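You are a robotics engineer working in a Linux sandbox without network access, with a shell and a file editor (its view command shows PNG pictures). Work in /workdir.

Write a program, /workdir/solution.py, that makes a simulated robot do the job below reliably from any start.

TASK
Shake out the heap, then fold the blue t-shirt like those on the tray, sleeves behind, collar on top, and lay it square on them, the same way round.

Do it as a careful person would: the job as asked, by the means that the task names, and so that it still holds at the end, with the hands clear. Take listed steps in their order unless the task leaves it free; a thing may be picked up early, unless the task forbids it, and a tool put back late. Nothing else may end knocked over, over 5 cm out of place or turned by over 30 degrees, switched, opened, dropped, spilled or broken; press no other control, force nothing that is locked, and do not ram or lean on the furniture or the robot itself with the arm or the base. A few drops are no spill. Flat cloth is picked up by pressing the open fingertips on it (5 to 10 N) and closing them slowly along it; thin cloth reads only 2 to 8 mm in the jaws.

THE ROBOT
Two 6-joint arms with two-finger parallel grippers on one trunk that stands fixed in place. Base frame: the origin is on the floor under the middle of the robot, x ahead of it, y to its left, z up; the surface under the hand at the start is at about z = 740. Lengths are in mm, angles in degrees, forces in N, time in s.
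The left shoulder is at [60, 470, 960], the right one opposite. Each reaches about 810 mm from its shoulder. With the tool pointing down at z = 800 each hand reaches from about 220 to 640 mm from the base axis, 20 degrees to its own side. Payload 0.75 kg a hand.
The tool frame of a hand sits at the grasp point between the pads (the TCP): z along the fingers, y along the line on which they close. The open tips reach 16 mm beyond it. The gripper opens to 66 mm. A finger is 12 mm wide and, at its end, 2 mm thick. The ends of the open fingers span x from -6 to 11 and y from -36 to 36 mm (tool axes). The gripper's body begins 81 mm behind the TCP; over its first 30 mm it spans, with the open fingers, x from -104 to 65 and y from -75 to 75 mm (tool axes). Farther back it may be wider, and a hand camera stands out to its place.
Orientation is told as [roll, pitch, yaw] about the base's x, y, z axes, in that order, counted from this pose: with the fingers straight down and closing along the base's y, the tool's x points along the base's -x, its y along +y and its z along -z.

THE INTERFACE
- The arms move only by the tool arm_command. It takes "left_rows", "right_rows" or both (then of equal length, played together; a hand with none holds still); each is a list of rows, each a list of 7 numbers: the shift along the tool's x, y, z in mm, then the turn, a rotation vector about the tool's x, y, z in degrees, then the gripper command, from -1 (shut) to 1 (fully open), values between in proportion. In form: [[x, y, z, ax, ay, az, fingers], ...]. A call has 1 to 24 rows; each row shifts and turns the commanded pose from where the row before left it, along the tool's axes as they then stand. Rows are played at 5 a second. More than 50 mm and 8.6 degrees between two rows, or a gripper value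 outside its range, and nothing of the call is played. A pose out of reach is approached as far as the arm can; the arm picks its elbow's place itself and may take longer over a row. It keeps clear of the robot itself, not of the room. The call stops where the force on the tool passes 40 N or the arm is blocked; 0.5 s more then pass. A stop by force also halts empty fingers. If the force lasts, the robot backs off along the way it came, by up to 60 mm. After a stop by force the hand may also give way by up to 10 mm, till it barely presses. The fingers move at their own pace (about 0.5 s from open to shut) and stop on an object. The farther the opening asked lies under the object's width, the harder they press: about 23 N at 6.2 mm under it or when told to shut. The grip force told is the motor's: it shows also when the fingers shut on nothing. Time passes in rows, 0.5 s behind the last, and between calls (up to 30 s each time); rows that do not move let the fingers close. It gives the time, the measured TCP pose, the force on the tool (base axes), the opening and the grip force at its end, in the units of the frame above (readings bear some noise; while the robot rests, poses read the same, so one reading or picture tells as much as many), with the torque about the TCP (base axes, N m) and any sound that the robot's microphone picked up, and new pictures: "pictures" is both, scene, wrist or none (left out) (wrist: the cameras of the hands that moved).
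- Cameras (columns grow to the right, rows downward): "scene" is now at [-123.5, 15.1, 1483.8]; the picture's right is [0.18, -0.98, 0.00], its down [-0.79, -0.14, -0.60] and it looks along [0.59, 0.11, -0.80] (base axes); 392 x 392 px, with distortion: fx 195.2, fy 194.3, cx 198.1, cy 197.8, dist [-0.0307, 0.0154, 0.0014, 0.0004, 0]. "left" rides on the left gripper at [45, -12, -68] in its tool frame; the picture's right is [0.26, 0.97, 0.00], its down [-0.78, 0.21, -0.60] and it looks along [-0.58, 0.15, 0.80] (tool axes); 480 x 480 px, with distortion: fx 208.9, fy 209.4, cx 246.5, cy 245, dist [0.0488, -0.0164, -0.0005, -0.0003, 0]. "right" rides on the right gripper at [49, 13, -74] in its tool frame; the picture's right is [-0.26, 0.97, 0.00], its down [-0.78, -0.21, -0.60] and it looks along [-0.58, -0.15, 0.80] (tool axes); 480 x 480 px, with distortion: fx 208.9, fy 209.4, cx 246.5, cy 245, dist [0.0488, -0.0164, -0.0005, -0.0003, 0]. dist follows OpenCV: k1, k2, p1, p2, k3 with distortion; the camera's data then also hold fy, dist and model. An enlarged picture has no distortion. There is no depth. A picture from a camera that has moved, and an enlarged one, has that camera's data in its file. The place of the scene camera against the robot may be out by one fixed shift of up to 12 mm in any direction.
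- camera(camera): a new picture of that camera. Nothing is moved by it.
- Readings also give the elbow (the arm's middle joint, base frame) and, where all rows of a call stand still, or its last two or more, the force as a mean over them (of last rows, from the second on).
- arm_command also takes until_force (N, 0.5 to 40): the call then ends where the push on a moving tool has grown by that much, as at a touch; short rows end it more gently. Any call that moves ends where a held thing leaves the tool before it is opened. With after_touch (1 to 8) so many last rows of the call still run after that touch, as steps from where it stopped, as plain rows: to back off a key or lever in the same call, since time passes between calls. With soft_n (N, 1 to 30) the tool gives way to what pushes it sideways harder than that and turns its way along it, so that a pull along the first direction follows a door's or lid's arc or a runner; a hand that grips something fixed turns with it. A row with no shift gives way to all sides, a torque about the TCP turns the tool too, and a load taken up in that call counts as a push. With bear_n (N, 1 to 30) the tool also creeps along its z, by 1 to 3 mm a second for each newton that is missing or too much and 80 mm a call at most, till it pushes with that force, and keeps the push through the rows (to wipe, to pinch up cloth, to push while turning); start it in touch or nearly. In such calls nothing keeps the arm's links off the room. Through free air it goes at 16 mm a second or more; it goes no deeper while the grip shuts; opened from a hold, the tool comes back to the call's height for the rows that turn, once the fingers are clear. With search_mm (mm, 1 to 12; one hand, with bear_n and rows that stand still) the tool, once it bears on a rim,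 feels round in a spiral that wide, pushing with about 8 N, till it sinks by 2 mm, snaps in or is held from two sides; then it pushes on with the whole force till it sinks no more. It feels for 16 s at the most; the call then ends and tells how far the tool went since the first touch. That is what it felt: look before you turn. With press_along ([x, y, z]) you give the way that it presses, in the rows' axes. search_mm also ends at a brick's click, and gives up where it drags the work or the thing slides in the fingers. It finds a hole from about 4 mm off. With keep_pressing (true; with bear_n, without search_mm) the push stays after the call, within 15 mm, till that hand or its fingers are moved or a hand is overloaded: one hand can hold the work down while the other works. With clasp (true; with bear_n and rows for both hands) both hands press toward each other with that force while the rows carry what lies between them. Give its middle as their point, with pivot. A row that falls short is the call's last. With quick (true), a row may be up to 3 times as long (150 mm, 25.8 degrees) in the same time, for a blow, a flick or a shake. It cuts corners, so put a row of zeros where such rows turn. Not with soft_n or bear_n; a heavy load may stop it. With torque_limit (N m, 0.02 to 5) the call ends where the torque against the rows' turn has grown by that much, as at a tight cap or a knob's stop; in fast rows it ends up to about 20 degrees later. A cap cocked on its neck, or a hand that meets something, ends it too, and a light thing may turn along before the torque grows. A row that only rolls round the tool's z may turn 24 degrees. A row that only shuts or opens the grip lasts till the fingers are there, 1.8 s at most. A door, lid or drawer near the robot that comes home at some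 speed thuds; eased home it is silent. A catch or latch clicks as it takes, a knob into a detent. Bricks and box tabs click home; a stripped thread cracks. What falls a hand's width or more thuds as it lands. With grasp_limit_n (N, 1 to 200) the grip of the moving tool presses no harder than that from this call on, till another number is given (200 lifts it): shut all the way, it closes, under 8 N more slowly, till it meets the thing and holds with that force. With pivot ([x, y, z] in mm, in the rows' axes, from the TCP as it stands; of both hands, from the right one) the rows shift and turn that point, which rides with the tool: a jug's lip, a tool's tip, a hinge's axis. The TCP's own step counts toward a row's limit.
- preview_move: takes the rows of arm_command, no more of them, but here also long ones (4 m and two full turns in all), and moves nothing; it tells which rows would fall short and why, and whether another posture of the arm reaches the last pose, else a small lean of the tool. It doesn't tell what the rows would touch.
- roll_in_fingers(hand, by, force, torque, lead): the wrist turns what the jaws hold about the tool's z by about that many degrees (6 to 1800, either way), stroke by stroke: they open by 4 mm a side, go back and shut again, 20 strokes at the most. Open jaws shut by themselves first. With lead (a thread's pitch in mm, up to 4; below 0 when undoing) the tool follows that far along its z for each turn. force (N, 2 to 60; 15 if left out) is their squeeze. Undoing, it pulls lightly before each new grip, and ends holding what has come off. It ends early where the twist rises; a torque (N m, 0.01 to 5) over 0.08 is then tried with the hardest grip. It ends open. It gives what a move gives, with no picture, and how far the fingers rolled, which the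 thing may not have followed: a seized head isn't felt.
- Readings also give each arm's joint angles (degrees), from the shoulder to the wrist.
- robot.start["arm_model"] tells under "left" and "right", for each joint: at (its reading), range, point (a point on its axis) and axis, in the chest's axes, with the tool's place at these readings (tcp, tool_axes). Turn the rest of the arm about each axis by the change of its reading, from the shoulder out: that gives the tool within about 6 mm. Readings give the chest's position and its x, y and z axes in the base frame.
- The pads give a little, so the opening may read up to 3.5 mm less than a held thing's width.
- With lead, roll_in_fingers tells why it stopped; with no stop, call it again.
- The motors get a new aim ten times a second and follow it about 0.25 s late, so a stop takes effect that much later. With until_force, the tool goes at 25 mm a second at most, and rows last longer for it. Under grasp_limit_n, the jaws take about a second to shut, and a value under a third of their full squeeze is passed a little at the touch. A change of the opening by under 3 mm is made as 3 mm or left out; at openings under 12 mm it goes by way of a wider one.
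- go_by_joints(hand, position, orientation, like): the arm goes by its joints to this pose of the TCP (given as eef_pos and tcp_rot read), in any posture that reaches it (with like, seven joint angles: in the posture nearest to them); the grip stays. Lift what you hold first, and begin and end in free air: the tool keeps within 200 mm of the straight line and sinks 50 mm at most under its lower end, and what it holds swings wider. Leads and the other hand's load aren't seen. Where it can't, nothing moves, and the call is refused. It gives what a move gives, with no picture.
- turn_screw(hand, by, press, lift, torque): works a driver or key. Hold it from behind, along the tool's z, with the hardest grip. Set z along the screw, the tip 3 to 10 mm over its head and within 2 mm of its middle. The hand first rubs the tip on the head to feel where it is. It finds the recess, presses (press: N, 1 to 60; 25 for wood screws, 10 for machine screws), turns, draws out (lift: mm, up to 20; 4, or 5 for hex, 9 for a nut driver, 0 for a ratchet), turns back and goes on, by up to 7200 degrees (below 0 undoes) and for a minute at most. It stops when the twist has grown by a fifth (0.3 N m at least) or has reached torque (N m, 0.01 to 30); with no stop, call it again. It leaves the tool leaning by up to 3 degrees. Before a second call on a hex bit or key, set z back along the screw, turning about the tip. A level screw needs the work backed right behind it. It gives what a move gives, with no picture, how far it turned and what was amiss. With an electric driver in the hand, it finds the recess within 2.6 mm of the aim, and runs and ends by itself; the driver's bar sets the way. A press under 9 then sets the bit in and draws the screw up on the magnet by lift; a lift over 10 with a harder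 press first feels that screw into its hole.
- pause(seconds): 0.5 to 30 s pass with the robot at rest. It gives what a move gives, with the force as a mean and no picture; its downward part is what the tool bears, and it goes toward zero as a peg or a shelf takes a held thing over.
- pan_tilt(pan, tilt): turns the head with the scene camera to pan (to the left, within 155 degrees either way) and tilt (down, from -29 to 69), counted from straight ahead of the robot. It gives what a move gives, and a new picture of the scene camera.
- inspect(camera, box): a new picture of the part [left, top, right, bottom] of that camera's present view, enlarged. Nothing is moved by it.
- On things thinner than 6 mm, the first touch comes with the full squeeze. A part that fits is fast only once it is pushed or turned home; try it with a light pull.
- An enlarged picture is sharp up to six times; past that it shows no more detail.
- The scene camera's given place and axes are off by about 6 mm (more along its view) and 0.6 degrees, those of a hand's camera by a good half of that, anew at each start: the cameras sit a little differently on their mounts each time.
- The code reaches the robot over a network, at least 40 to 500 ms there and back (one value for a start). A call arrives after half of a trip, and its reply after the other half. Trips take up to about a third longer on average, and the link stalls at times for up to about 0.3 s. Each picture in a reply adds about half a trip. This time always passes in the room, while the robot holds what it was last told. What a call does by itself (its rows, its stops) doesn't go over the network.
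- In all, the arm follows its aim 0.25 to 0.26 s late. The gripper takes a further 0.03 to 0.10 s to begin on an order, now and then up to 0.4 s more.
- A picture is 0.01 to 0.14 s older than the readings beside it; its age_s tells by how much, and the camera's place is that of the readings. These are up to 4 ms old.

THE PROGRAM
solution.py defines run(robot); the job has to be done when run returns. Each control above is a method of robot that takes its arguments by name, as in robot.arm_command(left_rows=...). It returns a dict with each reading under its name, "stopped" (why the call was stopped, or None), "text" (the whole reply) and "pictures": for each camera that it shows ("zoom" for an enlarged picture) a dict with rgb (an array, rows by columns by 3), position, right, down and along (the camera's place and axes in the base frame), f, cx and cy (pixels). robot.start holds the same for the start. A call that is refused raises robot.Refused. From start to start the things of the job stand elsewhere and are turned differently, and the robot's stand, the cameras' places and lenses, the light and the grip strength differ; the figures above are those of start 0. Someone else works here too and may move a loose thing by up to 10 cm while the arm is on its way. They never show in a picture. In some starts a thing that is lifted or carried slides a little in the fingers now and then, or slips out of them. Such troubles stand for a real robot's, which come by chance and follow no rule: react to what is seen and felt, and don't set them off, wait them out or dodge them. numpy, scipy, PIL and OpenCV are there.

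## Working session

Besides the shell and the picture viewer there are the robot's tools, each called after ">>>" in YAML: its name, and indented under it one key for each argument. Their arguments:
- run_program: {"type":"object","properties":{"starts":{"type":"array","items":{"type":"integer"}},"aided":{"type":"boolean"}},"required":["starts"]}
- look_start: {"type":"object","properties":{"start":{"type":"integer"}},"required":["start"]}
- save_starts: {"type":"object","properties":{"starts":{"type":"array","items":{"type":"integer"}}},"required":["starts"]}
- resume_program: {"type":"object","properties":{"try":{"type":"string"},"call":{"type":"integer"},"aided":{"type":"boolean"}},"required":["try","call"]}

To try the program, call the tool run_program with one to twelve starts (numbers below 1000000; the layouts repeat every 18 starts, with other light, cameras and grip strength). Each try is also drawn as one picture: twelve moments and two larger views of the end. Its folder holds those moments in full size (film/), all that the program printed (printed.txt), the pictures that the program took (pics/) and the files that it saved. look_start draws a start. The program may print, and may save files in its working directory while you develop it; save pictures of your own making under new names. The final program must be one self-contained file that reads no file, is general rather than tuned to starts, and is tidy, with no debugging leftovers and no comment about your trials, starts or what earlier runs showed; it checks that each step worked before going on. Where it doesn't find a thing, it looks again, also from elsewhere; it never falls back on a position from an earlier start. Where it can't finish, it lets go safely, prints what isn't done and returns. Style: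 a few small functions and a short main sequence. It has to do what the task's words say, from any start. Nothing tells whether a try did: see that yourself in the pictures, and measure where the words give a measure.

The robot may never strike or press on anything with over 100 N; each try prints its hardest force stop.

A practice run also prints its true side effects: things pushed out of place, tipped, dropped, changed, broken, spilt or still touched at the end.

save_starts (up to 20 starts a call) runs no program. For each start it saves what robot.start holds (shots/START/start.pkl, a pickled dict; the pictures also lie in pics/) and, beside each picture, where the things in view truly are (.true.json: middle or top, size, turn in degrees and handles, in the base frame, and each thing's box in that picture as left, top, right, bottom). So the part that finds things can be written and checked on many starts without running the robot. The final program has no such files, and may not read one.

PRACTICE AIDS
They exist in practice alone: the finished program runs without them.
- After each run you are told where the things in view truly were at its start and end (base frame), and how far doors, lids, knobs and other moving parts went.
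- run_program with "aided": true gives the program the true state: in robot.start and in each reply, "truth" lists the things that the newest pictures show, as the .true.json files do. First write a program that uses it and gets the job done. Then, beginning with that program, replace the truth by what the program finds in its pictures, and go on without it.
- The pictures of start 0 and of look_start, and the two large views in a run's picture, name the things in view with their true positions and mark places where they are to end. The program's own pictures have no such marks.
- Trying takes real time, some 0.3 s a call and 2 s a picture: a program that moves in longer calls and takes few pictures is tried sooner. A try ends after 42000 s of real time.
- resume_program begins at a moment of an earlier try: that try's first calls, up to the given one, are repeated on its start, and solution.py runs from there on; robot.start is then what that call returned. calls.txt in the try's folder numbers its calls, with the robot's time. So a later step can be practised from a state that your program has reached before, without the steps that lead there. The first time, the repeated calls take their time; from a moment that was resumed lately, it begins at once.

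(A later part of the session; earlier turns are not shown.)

View /workdir/tmp/a.png

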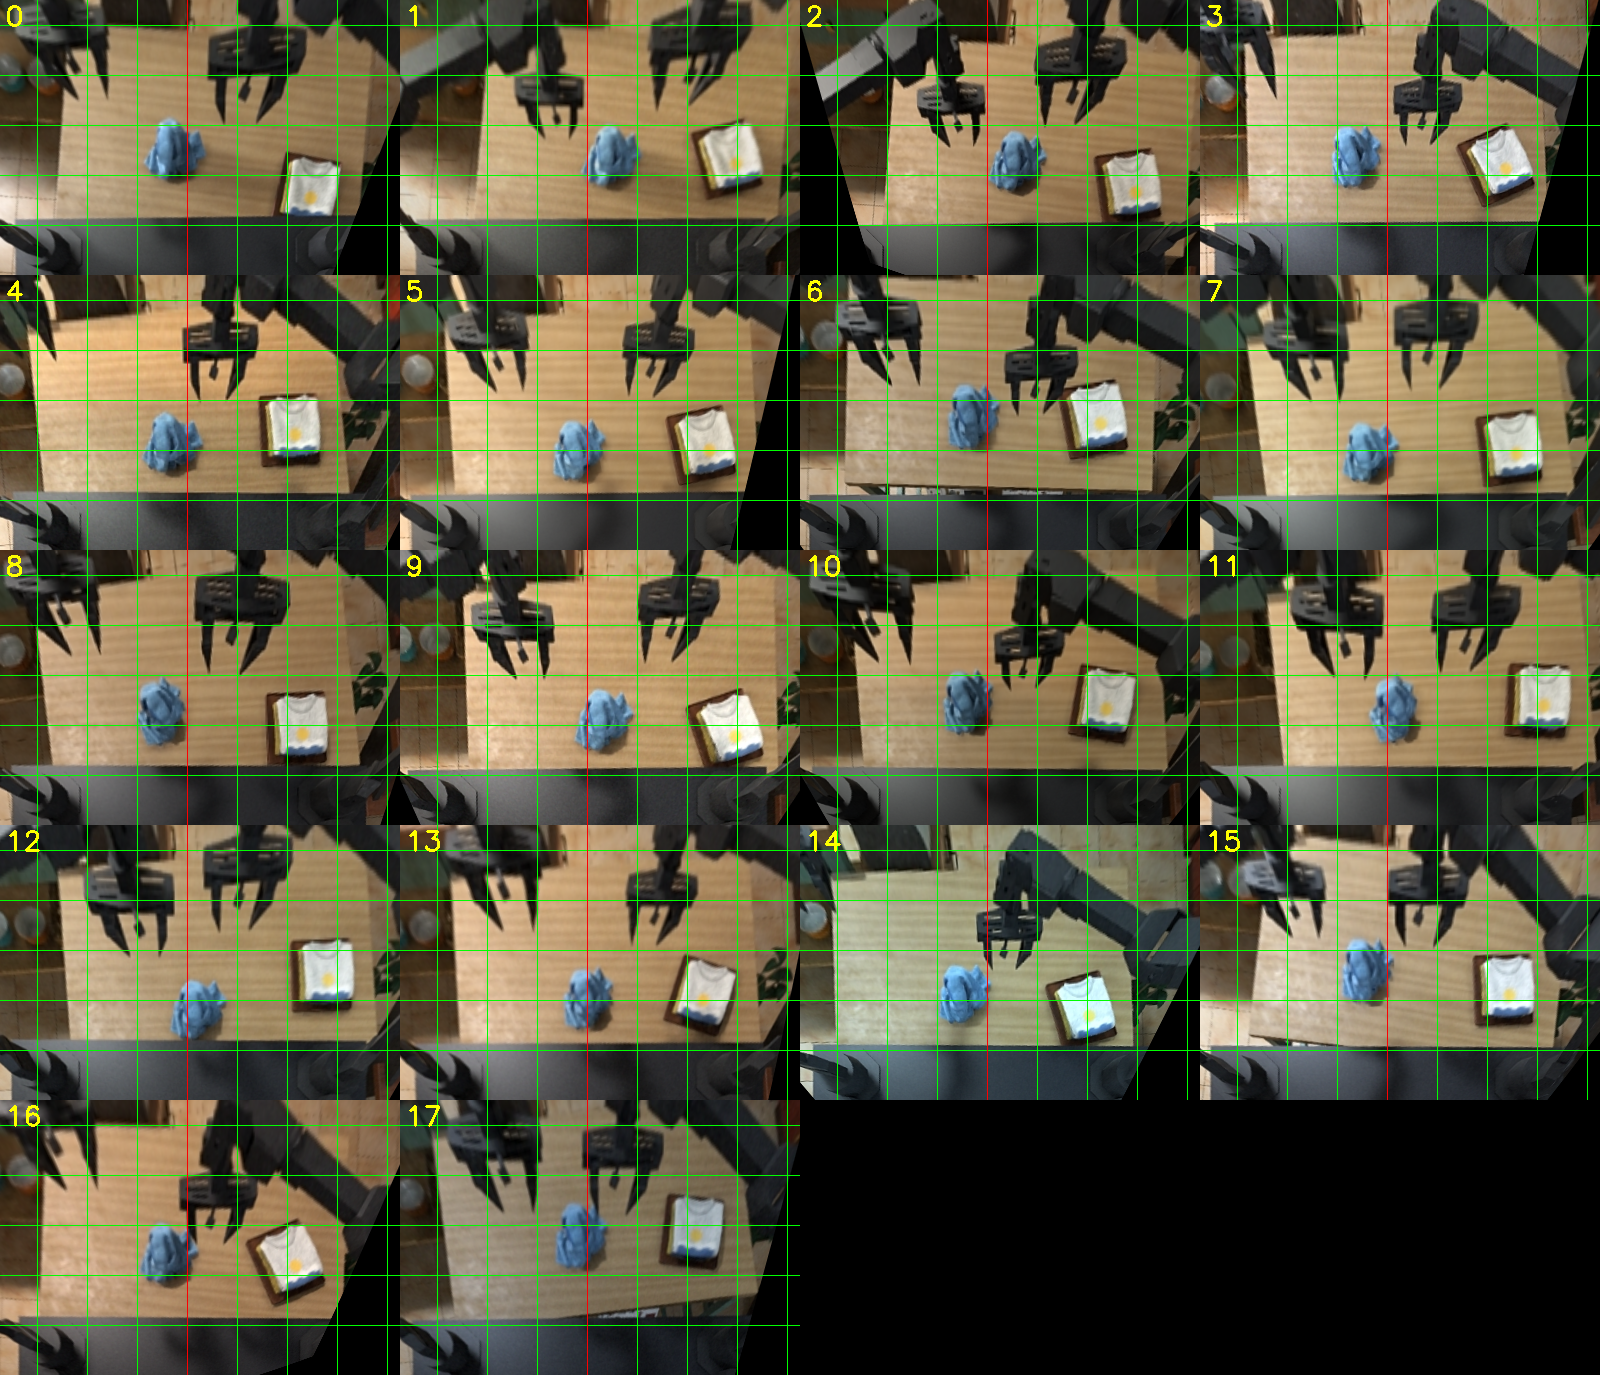

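```bash
cd /workdir; cat > solution.py <<'EOF'
import numpy as np, cv2, time
from scipy.spatial.transform import Rotation as Rot
R0=np.diag([-1.,1,-1])
def pose(r,h): return np.array(r[h+'_eef_pos'],float), Rot.from_euler('xyz',r[h+'_tcp_rot'],degrees=True).as_matrix()@R0
def rows(p,R,q,S,g,step=30,turn=8):
    rv=Rot.from_matrix(R.T@S).as_rotvec()
    n=int(max(1,np.ceil(np.linalg.norm(q-p)/step),np.ceil(np.degrees(np.linalg.norm(rv))/turn)))
    out=[]
    for i in range(n):
        Ri=R@Rot.from_rotvec(rv*i/n).as_matrix()
        out.append([*(Ri.T@(q-p)/n),*np.degrees(rv/n),g])
    return [[float(v) for v in r] for r in out]
def run(robot):
    s=robot.start
    print(s['truth'])
    t=[x for x in s['truth'] if x['name'].startswith('blue')][0] if isinstance(s['truth'],list) else None
    b=t['box'] if 'box' in t else None
    print(t)
    r=robot.inspect(camera='scene',box=[150,130,230,210]); print(r['text']); print({k:v if k!='rgb' else v.shape for k,v in r['pictures']['zoom'].items()})
    r=robot.inspect(camera='scene',box=[245,125,310,190])
    r=robot.inspect(camera='scene',box=[100,80,300,280])
    for i in range(2):
        r=robot.arm_command(left_rows=[[0,0,0,0,0,0,1]]*2); print(r['text'])
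    p,R=pose(r,'left')
    c=np.array(t['centre'])
    q=np.array([c[0],c[1],950.])
    r=robot.arm_command(left_rows=rows(p,R,q,R0,1),pictures='wrist'); print(q,r['text'])
    q2=np.array([c[0],c[1],815.])
    r=robot.arm_command(left_rows=rows(q,R0,q2,R0,1),pictures='wrist'); print(q2,r['text'])
    r=robot.arm_command(left_rows=[[0,0,0,0,0,0,-1]]*3,pictures='wrist'); print(r['text'])
    q3=np.array([c[0],c[1],1200.])
    print(robot.preview_move(left_rows=rows(q2,R0,q3,R0,-1))['text'])
    r=robot.arm_command(left_rows=rows(q2,R0,q3,R0,-1),pictures='both'); print(q3,r['text'],r['truth'])
    r=robot.inspect(camera='scene',box=[80,20,280,220])
EOF
```

```text
(no output)
```

>>> run_program:
  starts: [4]
  aided: true

```text
start 4: the program ran to its end; ended at 17 s after 11 calls; force stops 0; side effects: tee blue is still touched; picture: runs/003_start4/film.png
truly, at the start (base frame, mm): blue t-shirt middle [392.0, 70.0, 774.0], its own corners (two of the hem, then the upper outer ends) [[314.0, 86.0, 741.0], [385.0, 75.0, 741.0], [409.0, -39.0, 741.0], [363.0, 159.0, 741.0]], the middle of its top edge [469.0, 21.0, 748.0], 20% lying open; folded white t-shirt middle [459.0, -394.0, 776.0], turned -86.0 degrees; folded yellow t-shirt middle [469.0, -392.0, 755.0], turned -88.0 degrees; linen tray middle [464.0, -389.0, 746.0], turned -87.0 degrees
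truly, at the end (base frame, mm): blue t-shirt middle [385.0, 66.0, 940.0], its own corners (two of the hem, then the upper outer ends) [[320.0, 25.0, 909.0], [366.0, 43.0, 954.0], [488.0, 2.0, 838.0], [311.0, 61.0, 803.0]], the middle of its top edge [404.0, 58.0, 802.0], 13% lying open; folded white t-shirt middle [459.0, -394.0, 776.0], turned -86.0 degrees; folded yellow t-shirt middle [469.0, -392.0, 755.0], turned -88.0 degrees; linen tray middle [464.0, -389.0, 746.0], turned -87.0 degrees
1]
left_opening: 7.2
left_grip_force: 20.9
left_joint angles: [50.1, 43.0, 0.0, 71.3, -0.2, 66.0, 50.3]
left_elbow: [218.9, 280.0, 1139.0]
right_eef_pos: [347.3, -62.8, 1001.2]
right_tcp_rot: [-1.5, 0.7, 0.4]
right_wrist_force: [-2.0, -3.2, -0.8]
right_mean force: [-2.0, -3.27, -1.2]
right_moment: [-0.05, -0.05, -0.01]
right_opening: 66.0
right_grip_force: 0.1
right_joint angles: [54.9, 30.6, 0.0, 56.9, -0.3, 94.1, 54.4]
right_elbow: [177.0, -303.0, 1188.1]
left joints allow a turn about the tool's z of: [220.0, -120.0]
chest position: [0.0, -0.0, 960.2]
chest axes: [[1.0, 0.0, 0.0], [0.0, 1.0, 0.0], [0.0, 0.0, 1.0]]
head pan, tilt: [0.4, 62.2]
left hand would fall short: row 9, 10, 11, 12, 13 (row 9: the arm is stretched; short by 9.0 mm and 0.0 degrees; no clear posture reaches the last pose from here)
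[ 392.   70. 1200.] time_s: 15.9
left_eef_pos: [393.9, 69.1, 1066.4]
left_tcp_rot: [0.5, -0.1, 0.6]
left_wrist_force: [-2.8, 3.6, -1.7]
left_moment: [0.0, -0.02, 0.1]
left_opening: 6.9
left_grip_force: 21.6
left_joint angles: [50.4, 46.8, 0.0, 14.5, -0.4, 119.0, 50.7]
left_elbow: [226.1, 270.3, 1122.1]
left hand out of reach, approached as far as the arm can: row 9 (row 9: the arm is stretched; short by 14.0 mm and 0.0 degrees)
right_eef_pos: [345.4, -59.8, 1006.6]
right_tcp_rot: [-0.6, 0.3, 0.9]
right_wrist_force: [-0.5, -1.7, 2.7]
right_moment: [0.1, 0.01, 0.04]
right_opening: 66.0
right_grip_force: 0.1
right_joint angles: [55.2, 30.2, 0.0, 56.4, -0.1, 94.0, 54.3]
right_elbow: [175.1, -304.0, 1188.9]
left joints allow a turn about the tool's z of: [80.0, -120.0]
chest position: [0.0, -0.0, 960.2]
chest axes: [[1.0, 0.0, 0.0], [0.0, 1.0, 0.0], [0.0, 0.0, 1.0]]
head pan, tilt: [0.4, 62.2] [{'name': 'blue t-shirt', 'centre': [387.0, 63.0, 940.0], 'corners': [[297.0, 27.0, 895.0], [514.0, 25.0, 850.0], [513.0, 42.0, 858.0], [349.0, 132.0, 818.0]], 'top_z': 1090.0, 'own_corners': [[318.0, 23.0, 911.0], [365.0, 41.0, 955.0], [505.0, 33.0, 840.0], [320.0, 47.0, 804.0]], 'lies_open': 0.12, 'neck': [408.0, 48.0, 804.0]}, {'name': 'folded white t-shirt', 'centre': [459.0, -394.0, 776.0], 'size': [189.0, 229.0, 21.0], 'yaw': -86.0, 'tilt': 0, 'foot_top_z': [766.0, 787.0]}, {'name': 'folded yellow t-shirt', 'centre': [469.0, -392.0, 755.0], 'size': [189.0, 229.0, 21.0], 'yaw': -88.0, 'tilt': 0, 'foot_top_z': [743.0, 767.0]}, {'name': 'linen tray', 'centre': [464.0, -389.0, 746.0], 'size': [225.0, 270.0, 12.0], 'yaw': -87.0, 'tilt': 0, 'foot_top_z': [740.0, 752.0]}]
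```

```bash
cd /workdir; ls -R runs/003_start4; cat runs/003_start4/calls.txt; grep -v -E "chest|head pan|elbow|moment" runs/003_start4/printed.txt | cut -c1-600 | head -110
```

```text
runs/003_start4:
calls.txt
film
film.png
pics
printed.txt
solution.py

runs/003_start4/film:
00_0s.png
01_0s.png
02_7s.png
03_7s.png
04_7s.png
05_12s.png
06_12s.png
07_16s.png
08_16s.png
09_16s.png
10_17s.png
11_17s.png

runs/003_start4/pics:
000_left.json
000_left.png
000_right.json
000_right.png
000_scene.json
000_scene.png
001_zoom.json
001_zoom.png
002_zoom.json
002_zoom.png
003_zoom.json
003_zoom.png
006_left.json
006_left.png
008_left.json
008_left.png
009_left.json
009_left.png
012_left.json
012_left.png
012_scene.json
012_scene.png
013_zoom.json
013_zoom.png
1 0.2 s inspect
2 0.9 s inspect
3 1.6 s inspect
4 3.1 s arm_command
5 4.4 s arm_command
6 7.4 s arm_command
7 9.7 s arm_command
8 12.4 s arm_command
9 13.1 s preview_move
10 15.9 s arm_command
11 16.8 s inspect
[{'name': 'blue t-shirt', 'centre': [392.0, 70.0, 774.0], 'corners': [[314.0, 150.0, 747.0], [406.0, -55.0, 752.0], [467.0, -14.0, 776.0], [354.0, 184.0, 744.0]], 'top_z': 858.0, 'own_corners': [[314.0, 86.0, 741.0], [385.0, 75.0, 741.0], [409.0, -39.0, 741.0], [363.0, 159.0, 741.0]], 'lies_open': 0.2, 'neck': [469.0, 21.0, 748.0]}, {'name': 'folded white t-shirt', 'centre': [459.0, -394.0, 776.0], 'size': [189.0, 229.0, 21.0], 'yaw': -86.0, 'tilt': 0, 'foot_top_z': [766.0, 787.0]}, {'name': 'folded yellow t-shirt', 'centre': [469.0, -392.0, 755.0], 'size': [189.0, 229.0, 21.0], 'yaw': -88.0, 
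{'name': 'blue t-shirt', 'centre': [392.0, 70.0, 774.0], 'corners': [[314.0, 150.0, 747.0], [406.0, -55.0, 752.0], [467.0, -14.0, 776.0], [354.0, 184.0, 744.0]], 'top_z': 858.0, 'own_corners': [[314.0, 86.0, 741.0], [385.0, 75.0, 741.0], [409.0, -39.0, 741.0], [363.0, 159.0, 741.0]], 'lies_open': 0.2, 'neck': [469.0, 21.0, 748.0]}
4.84 times; it has an f, cx and cy of its own
{'position': array([-1.3460e+02,  5.0000e-01,  1.4712e+03]), 'right': array([ 0.0074, -1.    ,  0.    ]), 'down': array([-0.8845, -0.0065, -0.4665]), 'along': array([ 0.4665,  0.0034, -0.8845]), 'f': 851.6, 'cx': 235.6, 'cy': 332.5, 'age_s': 0.105, 'rgb': (392, 392, 3)}
time_s: 3.1
left_eef_pos: [325.1, 305.8, 1108.0]
left_tcp_rot: [0.6, 0.9, -0.1]
left_wrist_force: [2.1, -1.0, 2.2]
left_mean force: [1.97, -1.03, 2.06]
left_opening: 66.0
left_grip_force: 0.1
left_joint angles: [31.8, -7.8, 0.0, 89.6, 0.0, 99.2, 31.7]
right_eef_pos: [346.2, -61.7, 1001.2]
right_tcp_rot: [-1.3, 0.7, 0.5]
right_wrist_force: [-1.8, -2.9, -1.5]
right_mean force: [-2.32, -3.35, -1.43]
right_opening: 66.0
right_grip_force: 0.1
right_joint angles: [55.0, 30.6, 0.0, 56.9, -0.1, 94.0, 54.4]
left joints allow a turn about the tool's z of: [200.0, -140.0]
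time_s: 4.4
left_eef_pos: [325.1, 305.8, 1108.0]
left_tcp_rot: [0.6, 0.9, -0.1]
left_wrist_force: [1.7, -1.1, 2.1]
left_mean force: [1.87, -0.9, 1.97]
left_opening: 66.0
left_grip_force: 0.2
left_joint angles: [31.8, -7.8, 0.0, 89.6, 0.0, 99.2, 31.7]
right_eef_pos: [346.2, -61.7, 1001.2]
right_tcp_rot: [-1.3, 0.7, 0.5]
right_wrist_force: [-1.7, -3.0, -1.4]
right_mean force: [-2.1, -3.32, -1.49]
right_opening: 66.0
right_grip_force: 0.2
right_joint angles: [55.0, 30.6, 0.0, 56.9, -0.1, 94.0, 54.4]
left joints allow a turn about the tool's z of: [200.0, -140.0]
[392.  70. 950.] time_s: 7.4
left_eef_pos: [392.6, 72.9, 949.1]
left_tcp_rot: [0.6, 0.3, -0.2]
left_wrist_force: [-6.5, 9.2, -1.2]
left_opening: 66.0
left_grip_force: 0.2
left_joint angles: [50.1, 35.1, 0.0, 59.3, -0.1, 86.3, 49.9]
right_eef_pos: [346.3, -62.1, 1001.0]
right_tcp_rot: [-1.3, 0.7, 0.5]
right_wrist_force: [-2.7, -3.4, -1.4]
right_opening: 65.7
right_grip_force: 0.2
right_joint angles: [55.0, 30.6, 0.0, 56.9, -0.2, 94.0, 54.4]
left joints allow a turn about the tool's z of: [220.0, -120.0]
[392.  70. 815.] time_s: 9.7
left_eef_pos: [395.5, 69.4, 818.4]
left_tcp_rot: [0.0, -0.3, -0.2]
left_wrist_force: [1.9, -0.3, 2.7]
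left_opening: 66.0
left_grip_force: 0.1
left_joint angles: [50.1, 42.8, 0.0, 71.1, -0.2, 66.0, 50.0]
right_eef_pos: [347.3, -62.8, 1001.2]
right_tcp_rot: [-1.5, 0.7, 0.4]
right_wrist_force: [-2.2, -2.8, -1.5]
right_opening: 66.0
right_grip_force: 0.0
right_joint angles: [54.9, 30.6, 0.0, 56.9, -0.3, 94.1, 54.4]
left joints allow a turn about the tool's z of: [220.0, -120.0]
time_s: 12.4
left_eef_pos: [394.3, 70.7, 815.7]
left_tcp_rot: [0.3, 0.0, 0.1]
left_wrist_force: [-1.5, 2.3, 2.5]
left_mean force: [-0.54, 0.95, 2.03]
left_opening: 7.2
left_grip_force: 20.9
left_joint angles: [50.1, 43.0, 0.0, 71.3, -0.2, 66.0, 50.3]
right_eef_pos: [347.3, -62.8, 1001.2]
right_tcp_rot: [-1.5, 0.7, 0.4]
right_wrist_force: [-2.0, -3.2, -0.8]
right_mean force: [-2.0, -3.27, -1.2]
right_opening: 66.0
right_grip_force: 0.1
right_joint angles: [54.9, 30.6, 0.0, 56.9, -0.3, 94.1, 54.4]
left joints allow a turn about the tool's z of: [220.0, -120.0]
left hand would fall short: row 9, 10, 11, 12, 13 (row 9: the arm is stretched; short by 9.0 mm and 0.0 degrees; no clear posture reaches the last pose from here)
[ 392.   70. 1200.] time_s: 15.9
left_eef_pos: [393.9, 69.1, 1066.4]
left_tcp_rot: [0.5, -0.1, 0.6]
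left_wrist_force: [-2.8, 3.6, -1.7]
left_opening: 6.9
left_grip_force: 21.6
left_joint angles: [50.4, 46.8, 0.0, 14.5, -0.4, 119.0, 50.7]
left hand out of reach, approached as far as the arm can: row 9 (row 9: the arm is stretched; short by 14.0 mm and 0.0 degrees)
right_eef_pos: [345.4, -59.8, 1006.6]
right_tcp_rot: [-0.6, 0.3, 0.9]
right_wrist_force: [-0.5, -1.7, 2.7]
right_opening: 66.0
right_grip_force: 0.1
right_joint angles: [55.2, 30.2, 0.0, 56.4, -0.1, 94.0, 54.3]
left joints allow a turn about the tool's z of: [80.0, -120.0]
```

View /workdir/runs/003_start4/film.png

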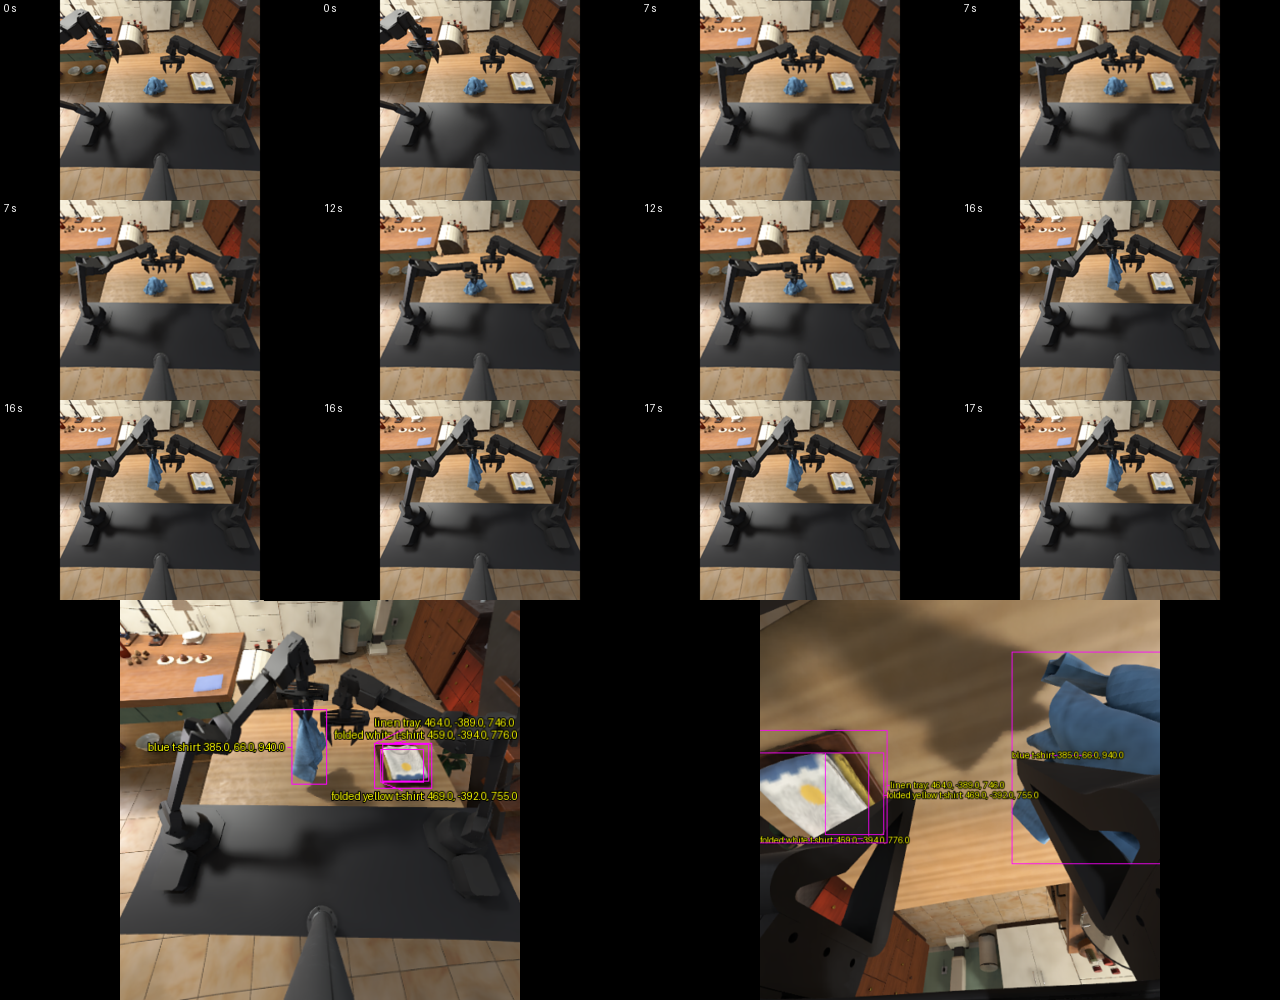

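```bash
cd /workdir; cat > dev/sheet.py <<'EOF'
import sys,cv2,numpy as np,glob,os
def sheet(files,out='tmp/a.png',cols=4,size=480):
    ims=[]
    for f in files:
        im=cv2.imread(f); s=size/max(im.shape[:2]); im=cv2.resize(im,None,fx=s,fy=s,interpolation=cv2.INTER_CUBIC if s>1 else cv2.INTER_AREA)
        c=np.zeros((size,size,3),np.uint8); c[:im.shape[0],:im.shape[1]]=im[:size,:size]
        cv2.putText(c,os.path.basename(f)[:-4],(4,16),0,0.5,(0,255,255),1); ims.append(c)
    cols=min(cols,len(ims))
    while len(ims)%cols: ims.append(ims[0]*0)
    cv2.imwrite(out,np.vstack([np.hstack(ims[i:i+cols]) for i in range(0,len(ims),cols)]))
if __name__=='__main__':
    sheet(sys.argv[3:],cols=int(sys.argv[1]),size=int(sys.argv[2]))
EOF
cd runs/003_start4/pics; python3 -c "
import sys; sys.path.insert(0,'/workdir/dev')
from sheet import *
sheet(['001_zoom.png','002_zoom.png','003_zoom.png','006_left.png','009_left.png','013_zoom.png'],'/workdir/tmp/a.png',3,560)"
```

```text
(no output)
```

View /workdir/tmp/a.png

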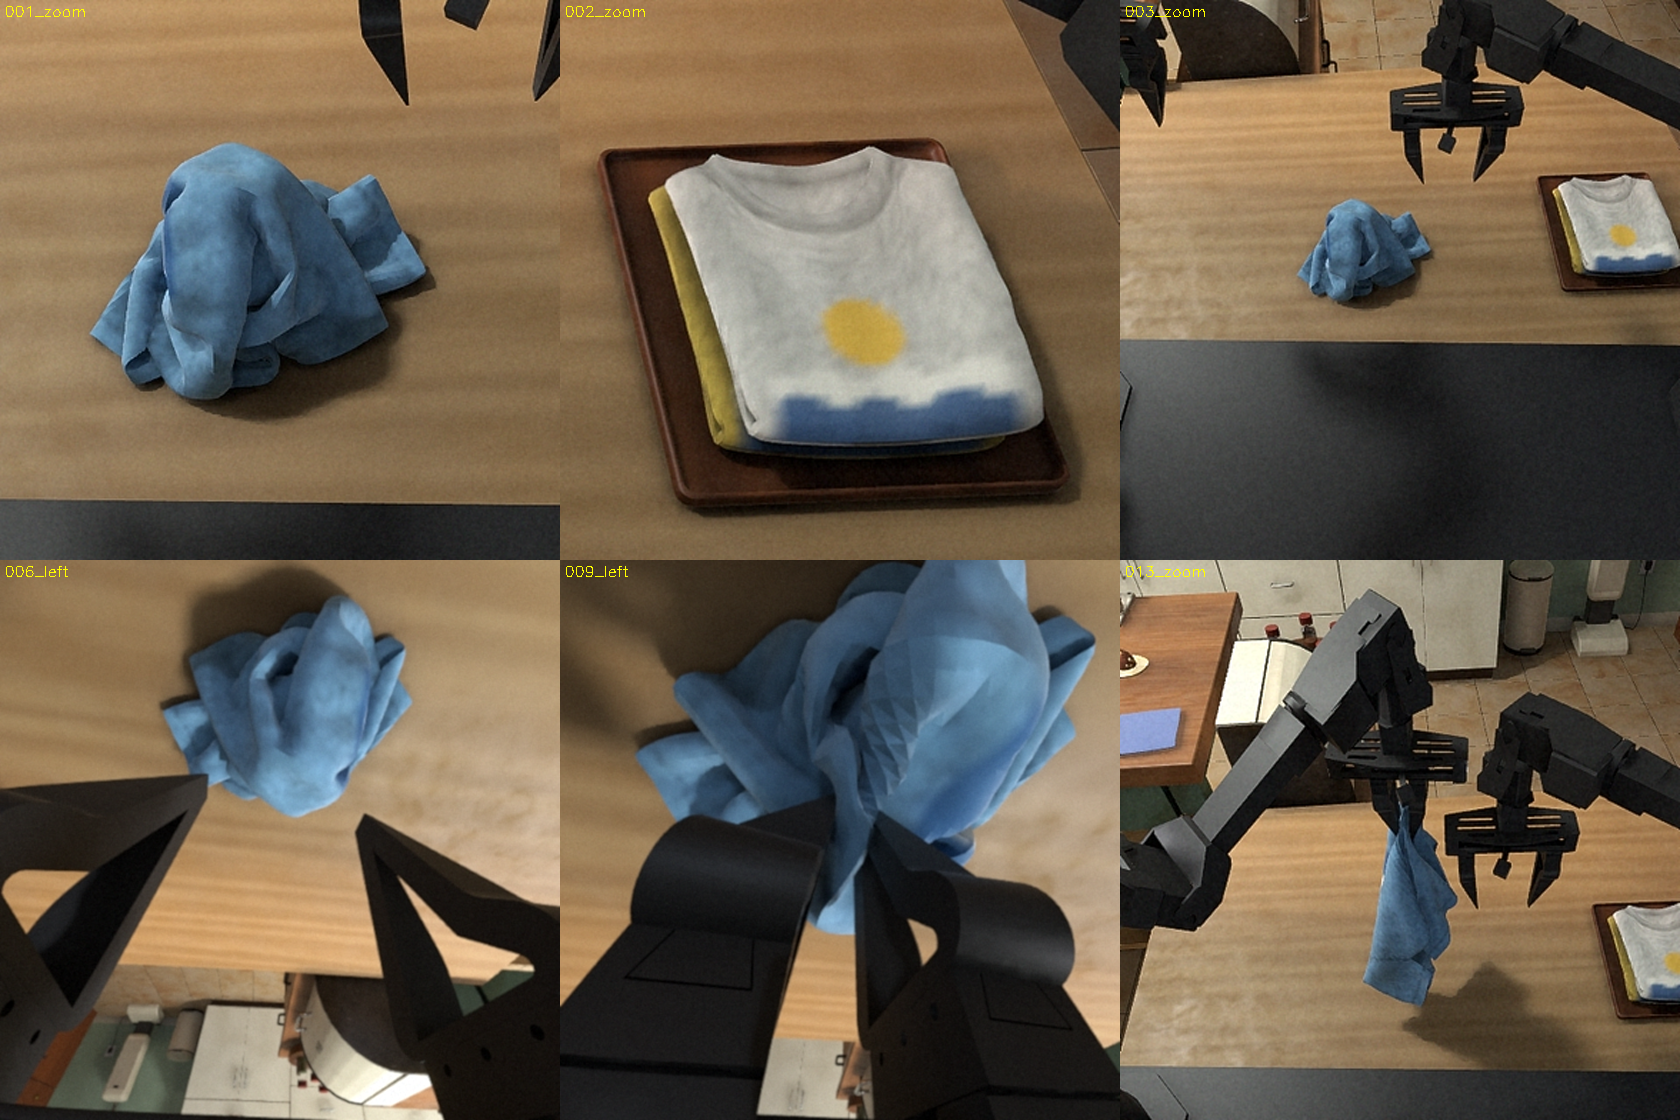

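```bash
cd /workdir; cat > dev/lib.py <<'EOF'
import time
import cv2
import numpy as np
from scipy.spatial.transform import Rotation as Rot, Slerp

HANDS = ("left", "right")
SIDE = {"left": 1, "right": -1}
DOWN = np.diag([-1.0, 1.0, -1.0])
TABLE = 740.0
UP = np.array([0.0, 0.0, 1.0])
def V(*a): return np.array(a, float)
def unit(v): return np.asarray(v, float) / (np.linalg.norm(v) + 1e-9)
def tool(yaw, lean=0.0, roll=0.0):
    """Fingers down, turned by yaw, tips swung toward the yaw direction by lean."""
    return Rot.from_euler("ZYX", [yaw, -lean, roll], degrees=True).as_matrix() @ DOWN
def shoulder(h): return V(60, 470 * SIDE[h], 960)
def azim(h, p):
    d = np.asarray(p)[:2] - shoulder(h)[:2]
    return np.degrees(np.arctan2(d[1], d[0]))

def joints(h, p, R):
    w = p - 200 * R[:, 2] - shoulder(h)
    d = np.linalg.norm(w)
    if d > 604 or d < 120: return None
    az = np.arctan2(w[1], w[0]); r = np.hypot(w[0], w[1])
    el = np.arctan2(w[2], r)
    a = np.arccos((306 ** 2 + d * d - 300 ** 2) / (2 * 306 * d))
    b = np.arccos((300 ** 2 + d * d - 306 ** 2) / (2 * 300 * d))
    fore = el - b
    F = Rot.from_euler("ZY", [az, -fore]).as_matrix()
    M = F.T @ R @ np.array([[0, 0, -1], [0, 1, 0], [1, 0, 0.]])
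    q4, q5, q6 = Rot.from_matrix(M).as_euler("XYX", degrees=True)
    return np.array([np.degrees(az), 90 - np.degrees(el + a) - 11.3, np.degrees(a + b) + 11.3, q4, q5, q6, d])

class Rig:
    def __init__(s, robot):
        s.robot = robot; s.r = robot.start
        s.aim = {h: s.read(h) for h in HANDS}
        s.grip = {h: (1.0 if s.r[h + "_opening"] > 30 else -1.0) for h in HANDS}
        s.truth = robot.start.get("truth")
    def read(s, h):
        return V(*s.r[h + "_eef_pos"]), Rot.from_euler("xyz", s.r[h + "_tcp_rot"], degrees=True).as_matrix() @ DOWN
    def p(s, h): return s.aim[h][0].copy()
    def R(s, h): return s.aim[h][1].copy()
    def send(s, paths, pictures="none", **kw):
        """paths: hand -> list of (p, R, grip), one for each row."""
        n = len(next(iter(paths.values())))
        for k in range(0, n, 24):
            args = {}
            for h, path in paths.items():
                p, R = s.aim[h]; rows = []
                for q, S, g in path[k:k + 24]:
                    rows.append([float(v) for v in (*(R.T @ (q - p)), *Rot.from_matrix(R.T @ S).as_rotvec(degrees=True), g)])
                    p, R = q, S
                args[h + "_rows"] = rows; s.aim[h] = (p, R); s.grip[h] = g
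            s.r = s.robot.arm_command(pictures=pictures if k + 24 >= n else "none", **args, **kw)
            if s.r.get("truth"): s.truth = s.r["truth"]
            odd = s.r["stopped"] or "out of reach" in s.r["text"]
            if odd: print("   !!", s.r["stopped"], [l for l in s.r["text"].split("\n") if "out of reach" in l])
            if odd or "bear_n" in kw:
                for h in paths: s.aim[h] = s.read(h)
            if odd: return False
        return True
    def move(s, step=40, turn=8, hold=0, **goals):
        """goals: hand -> list of waypoints (p, R[, grip]); other keywords go to arm_command."""
        kw = {k: goals.pop(k) for k in list(goals) if k not in HANDS}
        goals = {h: (g if isinstance(g, list) else [g]) for h, g in goals.items()}
        paths = {h: [] for h in goals}
        last = {h: (*s.aim[h], s.grip[h]) for h in goals}
        for i in range(len(next(iter(goals.values())))):
            seg, n = {}, 1
            for h in goals:
                w = goals[h][i]; p, R, g = last[h]
                q = np.asarray(w[0], float) if w[0] is not None else p
                S = w[1] if len(w) > 1 and w[1] is not None else R
                g = w[2] if len(w) > 2 else g
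                rv = Rot.from_matrix(R.T @ S).as_rotvec()
                n = max(n, int(np.ceil(np.linalg.norm(q - p) / step)), int(np.ceil(np.degrees(np.linalg.norm(rv)) / turn)))
                seg[h] = (p, R, q, rv, g); last[h] = (q, S, g)
            for h, (p, R, q, rv, g) in seg.items():
                paths[h] += [(p + (q - p) * t, R @ Rot.from_rotvec(rv * t).as_matrix(), g) for t in np.arange(1, n + 1) / n]
        for h in paths: paths[h] += [paths[h][-1]] * hold
        return s.send(paths, **kw)
    def show(s, tag=""):
        print(f"[{tag}] t={s.r['time_s']}", *[f"\n   {h} aim={np.round(s.aim[h][0])} at={s.r[h+'_eef_pos']} rot={s.r[h+'_tcp_rot']} F={s.r[h+'_wrist_force']} open={s.r[h+'_opening']}" for h in HANDS])
    def shirt(s):
        return [t for t in s.truth if t["name"].startswith("blue")][0]
    def snap(s, tag="", centre=(450, 0, 760), half=420):
        if not hasattr(s, "cam"): s.cam = s.robot.start["pictures"].get("scene") or s.robot.camera(camera="scene")["pictures"]["scene"]
        c = s.cam; d = V(*centre) - c["position"]; z = d @ c["along"]
        u, v, w = c["cx"] + c["f"] * (d @ c["right"]) / z, c["cy"] + c["f"] * (d @ c["down"]) / z, c["f"] * half / z
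        r = s.robot.inspect(camera="scene", box=[int(max(0, u - w)), int(max(0, v - w)), int(min(391, u + w)), int(min(391, v + w))])
        if r.get("truth"): s.truth = r["truth"]
        if s.truth:
            t = s.shirt(); print(f"<{tag}>", "own", np.round(t["own_corners"]).astype(int).tolist(), "neck", t["neck"], "open", t["lies_open"], "top", t["top_z"])
        return r["pictures"]["zoom"]
EOF
cat > dev/go.sh <<'EOF'
#!/bin/bash
cd /workdir; cat dev/lib.py $1 > solution.py; python3 -c "import solution"; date
EOF
chmod +x dev/go.sh
python3 -c "
import sys; sys.path.insert(0,'dev')
from lib import *
print(joints('left',V(393.9, 69.1, 1066.4),tool(0)), [50.4, 46.8, 0.0, 14.5, -0.4, 119.0, 50.7])
print(joints('left',V(395.5, 69.4, 818.4),tool(0)), [50.1, 42.8, 0.0, 71.1, -0.2, 66.0, 50.0])
print(joints('right',V(346.2, -61.7, 1001.2),tool(0)), [55.0, 30.6, 0.0, 56.9, -0.1, 94.0, 54.4])
print(tool(0,30)[:,2],tool(90,30)[:,2])
"
cat > dev/e1.py <<'EOF'
def pinch(rig, goals, force=7):
    rig.move(**{h: (V(p[0], p[1], TABLE + 90), R, 1) for h, (p, R) in goals.items()})
    rig.move(step=25, **{h: (V(p[0], p[1], TABLE + 26), R, 1) for h, (p, R) in goals.items()})
    rig.show("above")
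    for h in goals:
        p, R = rig.aim[h]
        rig.send({h: [(p, R, g) for g in [1] * 6]}, bear_n=force, pictures="wrist"); rig.show("bear")
        p, R = rig.aim[h]
        rig.send({h: [(p, R, g) for g in list(np.linspace(1, -1, 9)) + [-1]]}, bear_n=force, pictures="wrist"); rig.show("shut")

def run(robot):
    t0 = time.time()
    rig = Rig(robot)
    t = rig.shirt()
    a, b = V(*t["own_corners"][2]), V(*t["own_corners"][3])
    c = V(*t["centre"])
    if a[1] < b[1]: a, b = b, a
    a = a + unit((c - a) * V(1, 1, 0)) * 18; b = b + unit((c - b) * V(1, 1, 0)) * 18
    RL, RR = tool(-60, 15), tool(60, 15)
    rig.move(left=(a + V(0, 0, 200), RL), right=(b + V(0, 0, 200), RR))
    pinch(rig, {"left": (a, RL), "right": (b, RR)})
    rig.snap("pinched", half=250)
    RL, RR = tool(-70, 45), tool(70, 45)
    rig.move(left=(V(450, 130, 1000), RL), right=(V(450, -130, 1000), RR)); rig.show(); rig.snap("up", (450, 0, 900))
    for w in (180, 220, 240):
        rig.move(left=(V(450, w, 1200), RL), right=(V(450, -w, 1200), RR)); rig.show(); rig.snap("up", (450, 0, 1000))
    print("real", time.time() - t0)
EOF
dev/go.sh dev/e1.py
```

```text
None [50.4, 46.8, 0.0, 14.5, -0.4, 119.0, 50.7]
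[-50.05403621  42.83124849  70.93350865   0.          66.23524286
 -50.05403621 525.78623984] [50.1, 42.8, 0.0, 71.1, -0.2, 66.0, 50.0]
[5.49712662e+01 2.92018181e+01 5.91703655e+01 3.18055468e-15
 9.16278165e+01 5.49712662e+01 5.53892381e+02] [55.0, 30.6, 0.0, 56.9, -0.1, 94.0, 54.4]
[ 0.5        0.        -0.8660254] [ 1.11022302e-16  5.00000000e-01 -8.66025404e-01]
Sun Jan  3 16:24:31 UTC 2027
```

>>> run_program:
  starts: [4]
  aided: true

```text
start 4: the program ran to its end; ended at 35 s after 16 calls; force stops 0; side effects: tee blue is still touched; picture: runs/004_start4/film.png
truly, at the start (base frame, mm): blue t-shirt middle [392.0, 70.0, 774.0], its own corners (two of the hem, then the upper outer ends) [[314.0, 86.0, 741.0], [385.0, 75.0, 741.0], [409.0, -39.0, 741.0], [363.0, 159.0, 741.0]], the middle of its top edge [469.0, 21.0, 748.0], 20% lying open; folded white t-shirt middle [459.0, -394.0, 776.0], turned -86.0 degrees; folded yellow t-shirt middle [469.0, -392.0, 755.0], turned -88.0 degrees; linen tray middle [464.0, -389.0, 746.0], turned -87.0 degrees
truly, at the end (base frame, mm): blue t-shirt middle [450.0, 21.0, 1107.0], its own corners (two of the hem, then the upper outer ends) [[442.0, 159.0, 921.0], [448.0, -123.0, 932.0], [444.0, -233.0, 1176.0], [455.0, 235.0, 1159.0]], the middle of its top edge [460.0, 4.0, 1087.0], 13% lying open; folded white t-shirt middle [459.0, -394.0, 776.0], turned -86.0 degrees
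aim=[372. 141. 760.] at=[371.8, 140.7, 760.5] rot=[0.3, -15.3, -59.4] F=[-4.6, 5.0, 11.3] open=66.0 
   right aim=[406. -21. 766.] at=[407.4, -17.8, 771.8] rot=[-0.1, -15.4, 59.8] F=[-0.1, 0.4, 2.8] open=66.0
[shut] t=17.2 
   left aim=[372. 137. 759.] at=[371.8, 136.7, 759.3] rot=[0.5, -15.6, -60.3] F=[-3.6, 3.6, 10.2] open=6.6 
   right aim=[406. -21. 766.] at=[407.4, -17.9, 771.8] rot=[-0.1, -15.4, 59.8] F=[-0.7, 0.6, 2.2] open=66.0
[bear] t=19.6 
   left aim=[372. 137. 759.] at=[371.8, 136.8, 759.3] rot=[0.5, -15.6, -60.3] F=[-2.8, 3.4, 8.0] open=6.6 
   right aim=[409. -15. 760.] at=[409.1, -15.4, 760.0] rot=[0.0, -15.6, 59.7] F=[-5.6, -6.9, 9.2] open=66.0
[shut] t=24.4 
   left aim=[372. 137. 759.] at=[371.9, 136.8, 759.3] rot=[0.5, -15.6, -60.4] F=[-4.0, 3.1, 7.5] open=6.6 
   right aim=[411.  -9. 759.] at=[410.9, -9.0, 759.0] rot=[0.2, -16.5, 60.0] F=[-3.6, -3.5, 10.2] open=5.1
<pinched> own [[317, 85, 742], [387, 70, 741], [405, -21, 754], [366, 157, 743]] neck [475.0, 22.0, 747.0] open 0.17 top 828.0
[] t=27.6 
   left aim=[ 450.  130. 1000.] at=[446.8, 130.1, 977.1] rot=[-1.9, -42.7, -68.5] F=[0.3, -1.9, -3.9] open=6.3 
   right aim=[ 450. -130. 1000.] at=[452.5, -132.6, 983.3] rot=[0.7, -43.1, 69.4] F=[6.1, 5.2, -1.0] open=5.1
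<up> own [[385, 124, 742], [482, -77, 741], [449, -141, 975], [453, 142, 949]] neck [495.0, 0.0, 842.0] open 0.22 top 1000.0
[] t=30.5 
   left aim=[ 450.  180. 1200.] at=[451.9, 178.2, 1182.8] rot=[-1.4, -43.7, -69.2] F=[-2.2, 1.0, -3.8] open=6.3 
   right aim=[ 450. -180. 1200.] at=[450.7, -177.8, 1185.0] rot=[0.7, -43.9, 69.8] F=[-6.6, -2.7, -4.9] open=5.1
<up> own [[440, 149, 913], [462, -138, 933], [447, -187, 1177], [458, 187, 1156]] neck [472.0, 14.0, 1068.0] open 0.17 top 1202.0
[] t=32.3 
   left aim=[ 450.  220. 1200.] at=[453.4, 212.6, 1183.8] rot=[-1.8, -44.0, -69.0] F=[8.0, -6.7, 3.7] open=6.6 
   right aim=[ 450. -220. 1200.] at=[452.4, -211.0, 1183.7] rot=[1.5, -43.9, 69.4] F=[8.1, 6.7, 4.0] open=5.1
<up> own [[435, 161, 917], [450, -121, 930], [448, -220, 1175], [459, 221, 1155]] neck [464.0, 17.0, 1084.0] open 0.14 top 1198.0
[] t=34.1 
   left aim=[ 450.  240. 1200.] at=[449.9, 225.2, 1185.6] rot=[-2.2, -44.3, -69.8] F=[7.7, -8.6, 4.1] open=6.3 
   right aim=[ 450. -240. 1200.] at=[447.8, -224.3, 1184.7] rot=[1.9, -44.2, 70.1] F=[8.3, 8.9, 4.0] open=5.1
<up> own [[439, 159, 921], [448, -123, 932], [444, -233, 1176], [455, 235, 1159]] neck [460.0, 4.0, 1087.0] open 0.13 top 1196.0
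real 314.34109139442444
```

```bash
cd /workdir; d=$(ls -d runs/* | tail -1); cat $d/printed.txt; python3 dev/sheet.py 4 440 $(ls $d/pics/*.png | tail -n +4)
```

```text
[above] t=5.7 
   left aim=[369. 142. 766.] at=[371.2, 141.7, 770.1] rot=[0.3, -15.2, -59.5] F=[1.0, 0.3, 3.1] open=66.0 
   right aim=[406. -21. 766.] at=[407.3, -18.1, 772.0] rot=[0.0, -15.3, 59.8] F=[-2.0, -0.3, 2.9] open=66.0
[bear] t=7.8 
   left aim=[372. 141. 760.] at=[371.8, 140.7, 760.5] rot=[0.3, -15.3, -59.4] F=[-4.6, 5.0, 11.3] open=66.0 
   right aim=[406. -21. 766.] at=[407.4, -17.8, 771.8] rot=[-0.1, -15.4, 59.8] F=[-0.1, 0.4, 2.8] open=66.0
[shut] t=17.2 
   left aim=[372. 137. 759.] at=[371.8, 136.7, 759.3] rot=[0.5, -15.6, -60.3] F=[-3.6, 3.6, 10.2] open=6.6 
   right aim=[406. -21. 766.] at=[407.4, -17.9, 771.8] rot=[-0.1, -15.4, 59.8] F=[-0.7, 0.6, 2.2] open=66.0
[bear] t=19.6 
   left aim=[372. 137. 759.] at=[371.8, 136.8, 759.3] rot=[0.5, -15.6, -60.3] F=[-2.8, 3.4, 8.0] open=6.6 
   right aim=[409. -15. 760.] at=[409.1, -15.4, 760.0] rot=[0.0, -15.6, 59.7] F=[-5.6, -6.9, 9.2] open=66.0
[shut] t=24.4 
   left aim=[372. 137. 759.] at=[371.9, 136.8, 759.3] rot=[0.5, -15.6, -60.4] F=[-4.0, 3.1, 7.5] open=6.6 
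   right aim=[411.  -9. 759.] at=[410.9, -9.0, 759.0] rot=[0.2, -16.5, 60.0] F=[-3.6, -3.5, 10.2] open=5.1
<pinched> own [[317, 85, 742], [387, 70, 741], [405, -21, 754], [366, 157, 743]] neck [475.0, 22.0, 747.0] open 0.17 top 828.0
[] t=27.6 
   left aim=[ 450.  130. 1000.] at=[446.8, 130.1, 977.1] rot=[-1.9, -42.7, -68.5] F=[0.3, -1.9, -3.9] open=6.3 
   right aim=[ 450. -130. 1000.] at=[452.5, -132.6, 983.3] rot=[0.7, -43.1, 69.4] F=[6.1, 5.2, -1.0] open=5.1
<up> own [[385, 124, 742], [482, -77, 741], [449, -141, 975], [453, 142, 949]] neck [495.0, 0.0, 842.0] open 0.22 top 1000.0
[] t=30.5 
   left aim=[ 450.  180. 1200.] at=[451.9, 178.2, 1182.8] rot=[-1.4, -43.7, -69.2] F=[-2.2, 1.0, -3.8] open=6.3 
   right aim=[ 450. -180. 1200.] at=[450.7, -177.8, 1185.0] rot=[0.7, -43.9, 69.8] F=[-6.6, -2.7, -4.9] open=5.1
<up> own [[440, 149, 913], [462, -138, 933], [447, -187, 1177], [458, 187, 1156]] neck [472.0, 14.0, 1068.0] open 0.17 top 1202.0
[] t=32.3 
   left aim=[ 450.  220. 1200.] at=[453.4, 212.6, 1183.8] rot=[-1.8, -44.0, -69.0] F=[8.0, -6.7, 3.7] open=6.6 
   right aim=[ 450. -220. 1200.] at=[452.4, -211.0, 1183.7] rot=[1.5, -43.9, 69.4] F=[8.1, 6.7, 4.0] open=5.1
<up> own [[435, 161, 917], [450, -121, 930], [448, -220, 1175], [459, 221, 1155]] neck [464.0, 17.0, 1084.0] open 0.14 top 1198.0
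[] t=34.1 
   left aim=[ 450.  240. 1200.] at=[449.9, 225.2, 1185.6] rot=[-2.2, -44.3, -69.8] F=[7.7, -8.6, 4.1] open=6.3 
   right aim=[ 450. -240. 1200.] at=[447.8, -224.3, 1184.7] rot=[1.9, -44.2, 70.1] F=[8.3, 8.9, 4.0] open=5.1
<up> own [[439, 159, 921], [448, -123, 932], [444, -233, 1176], [455, 235, 1159]] neck [460.0, 4.0, 1087.0] open 0.13 top 1196.0
real 314.34109139442444
```

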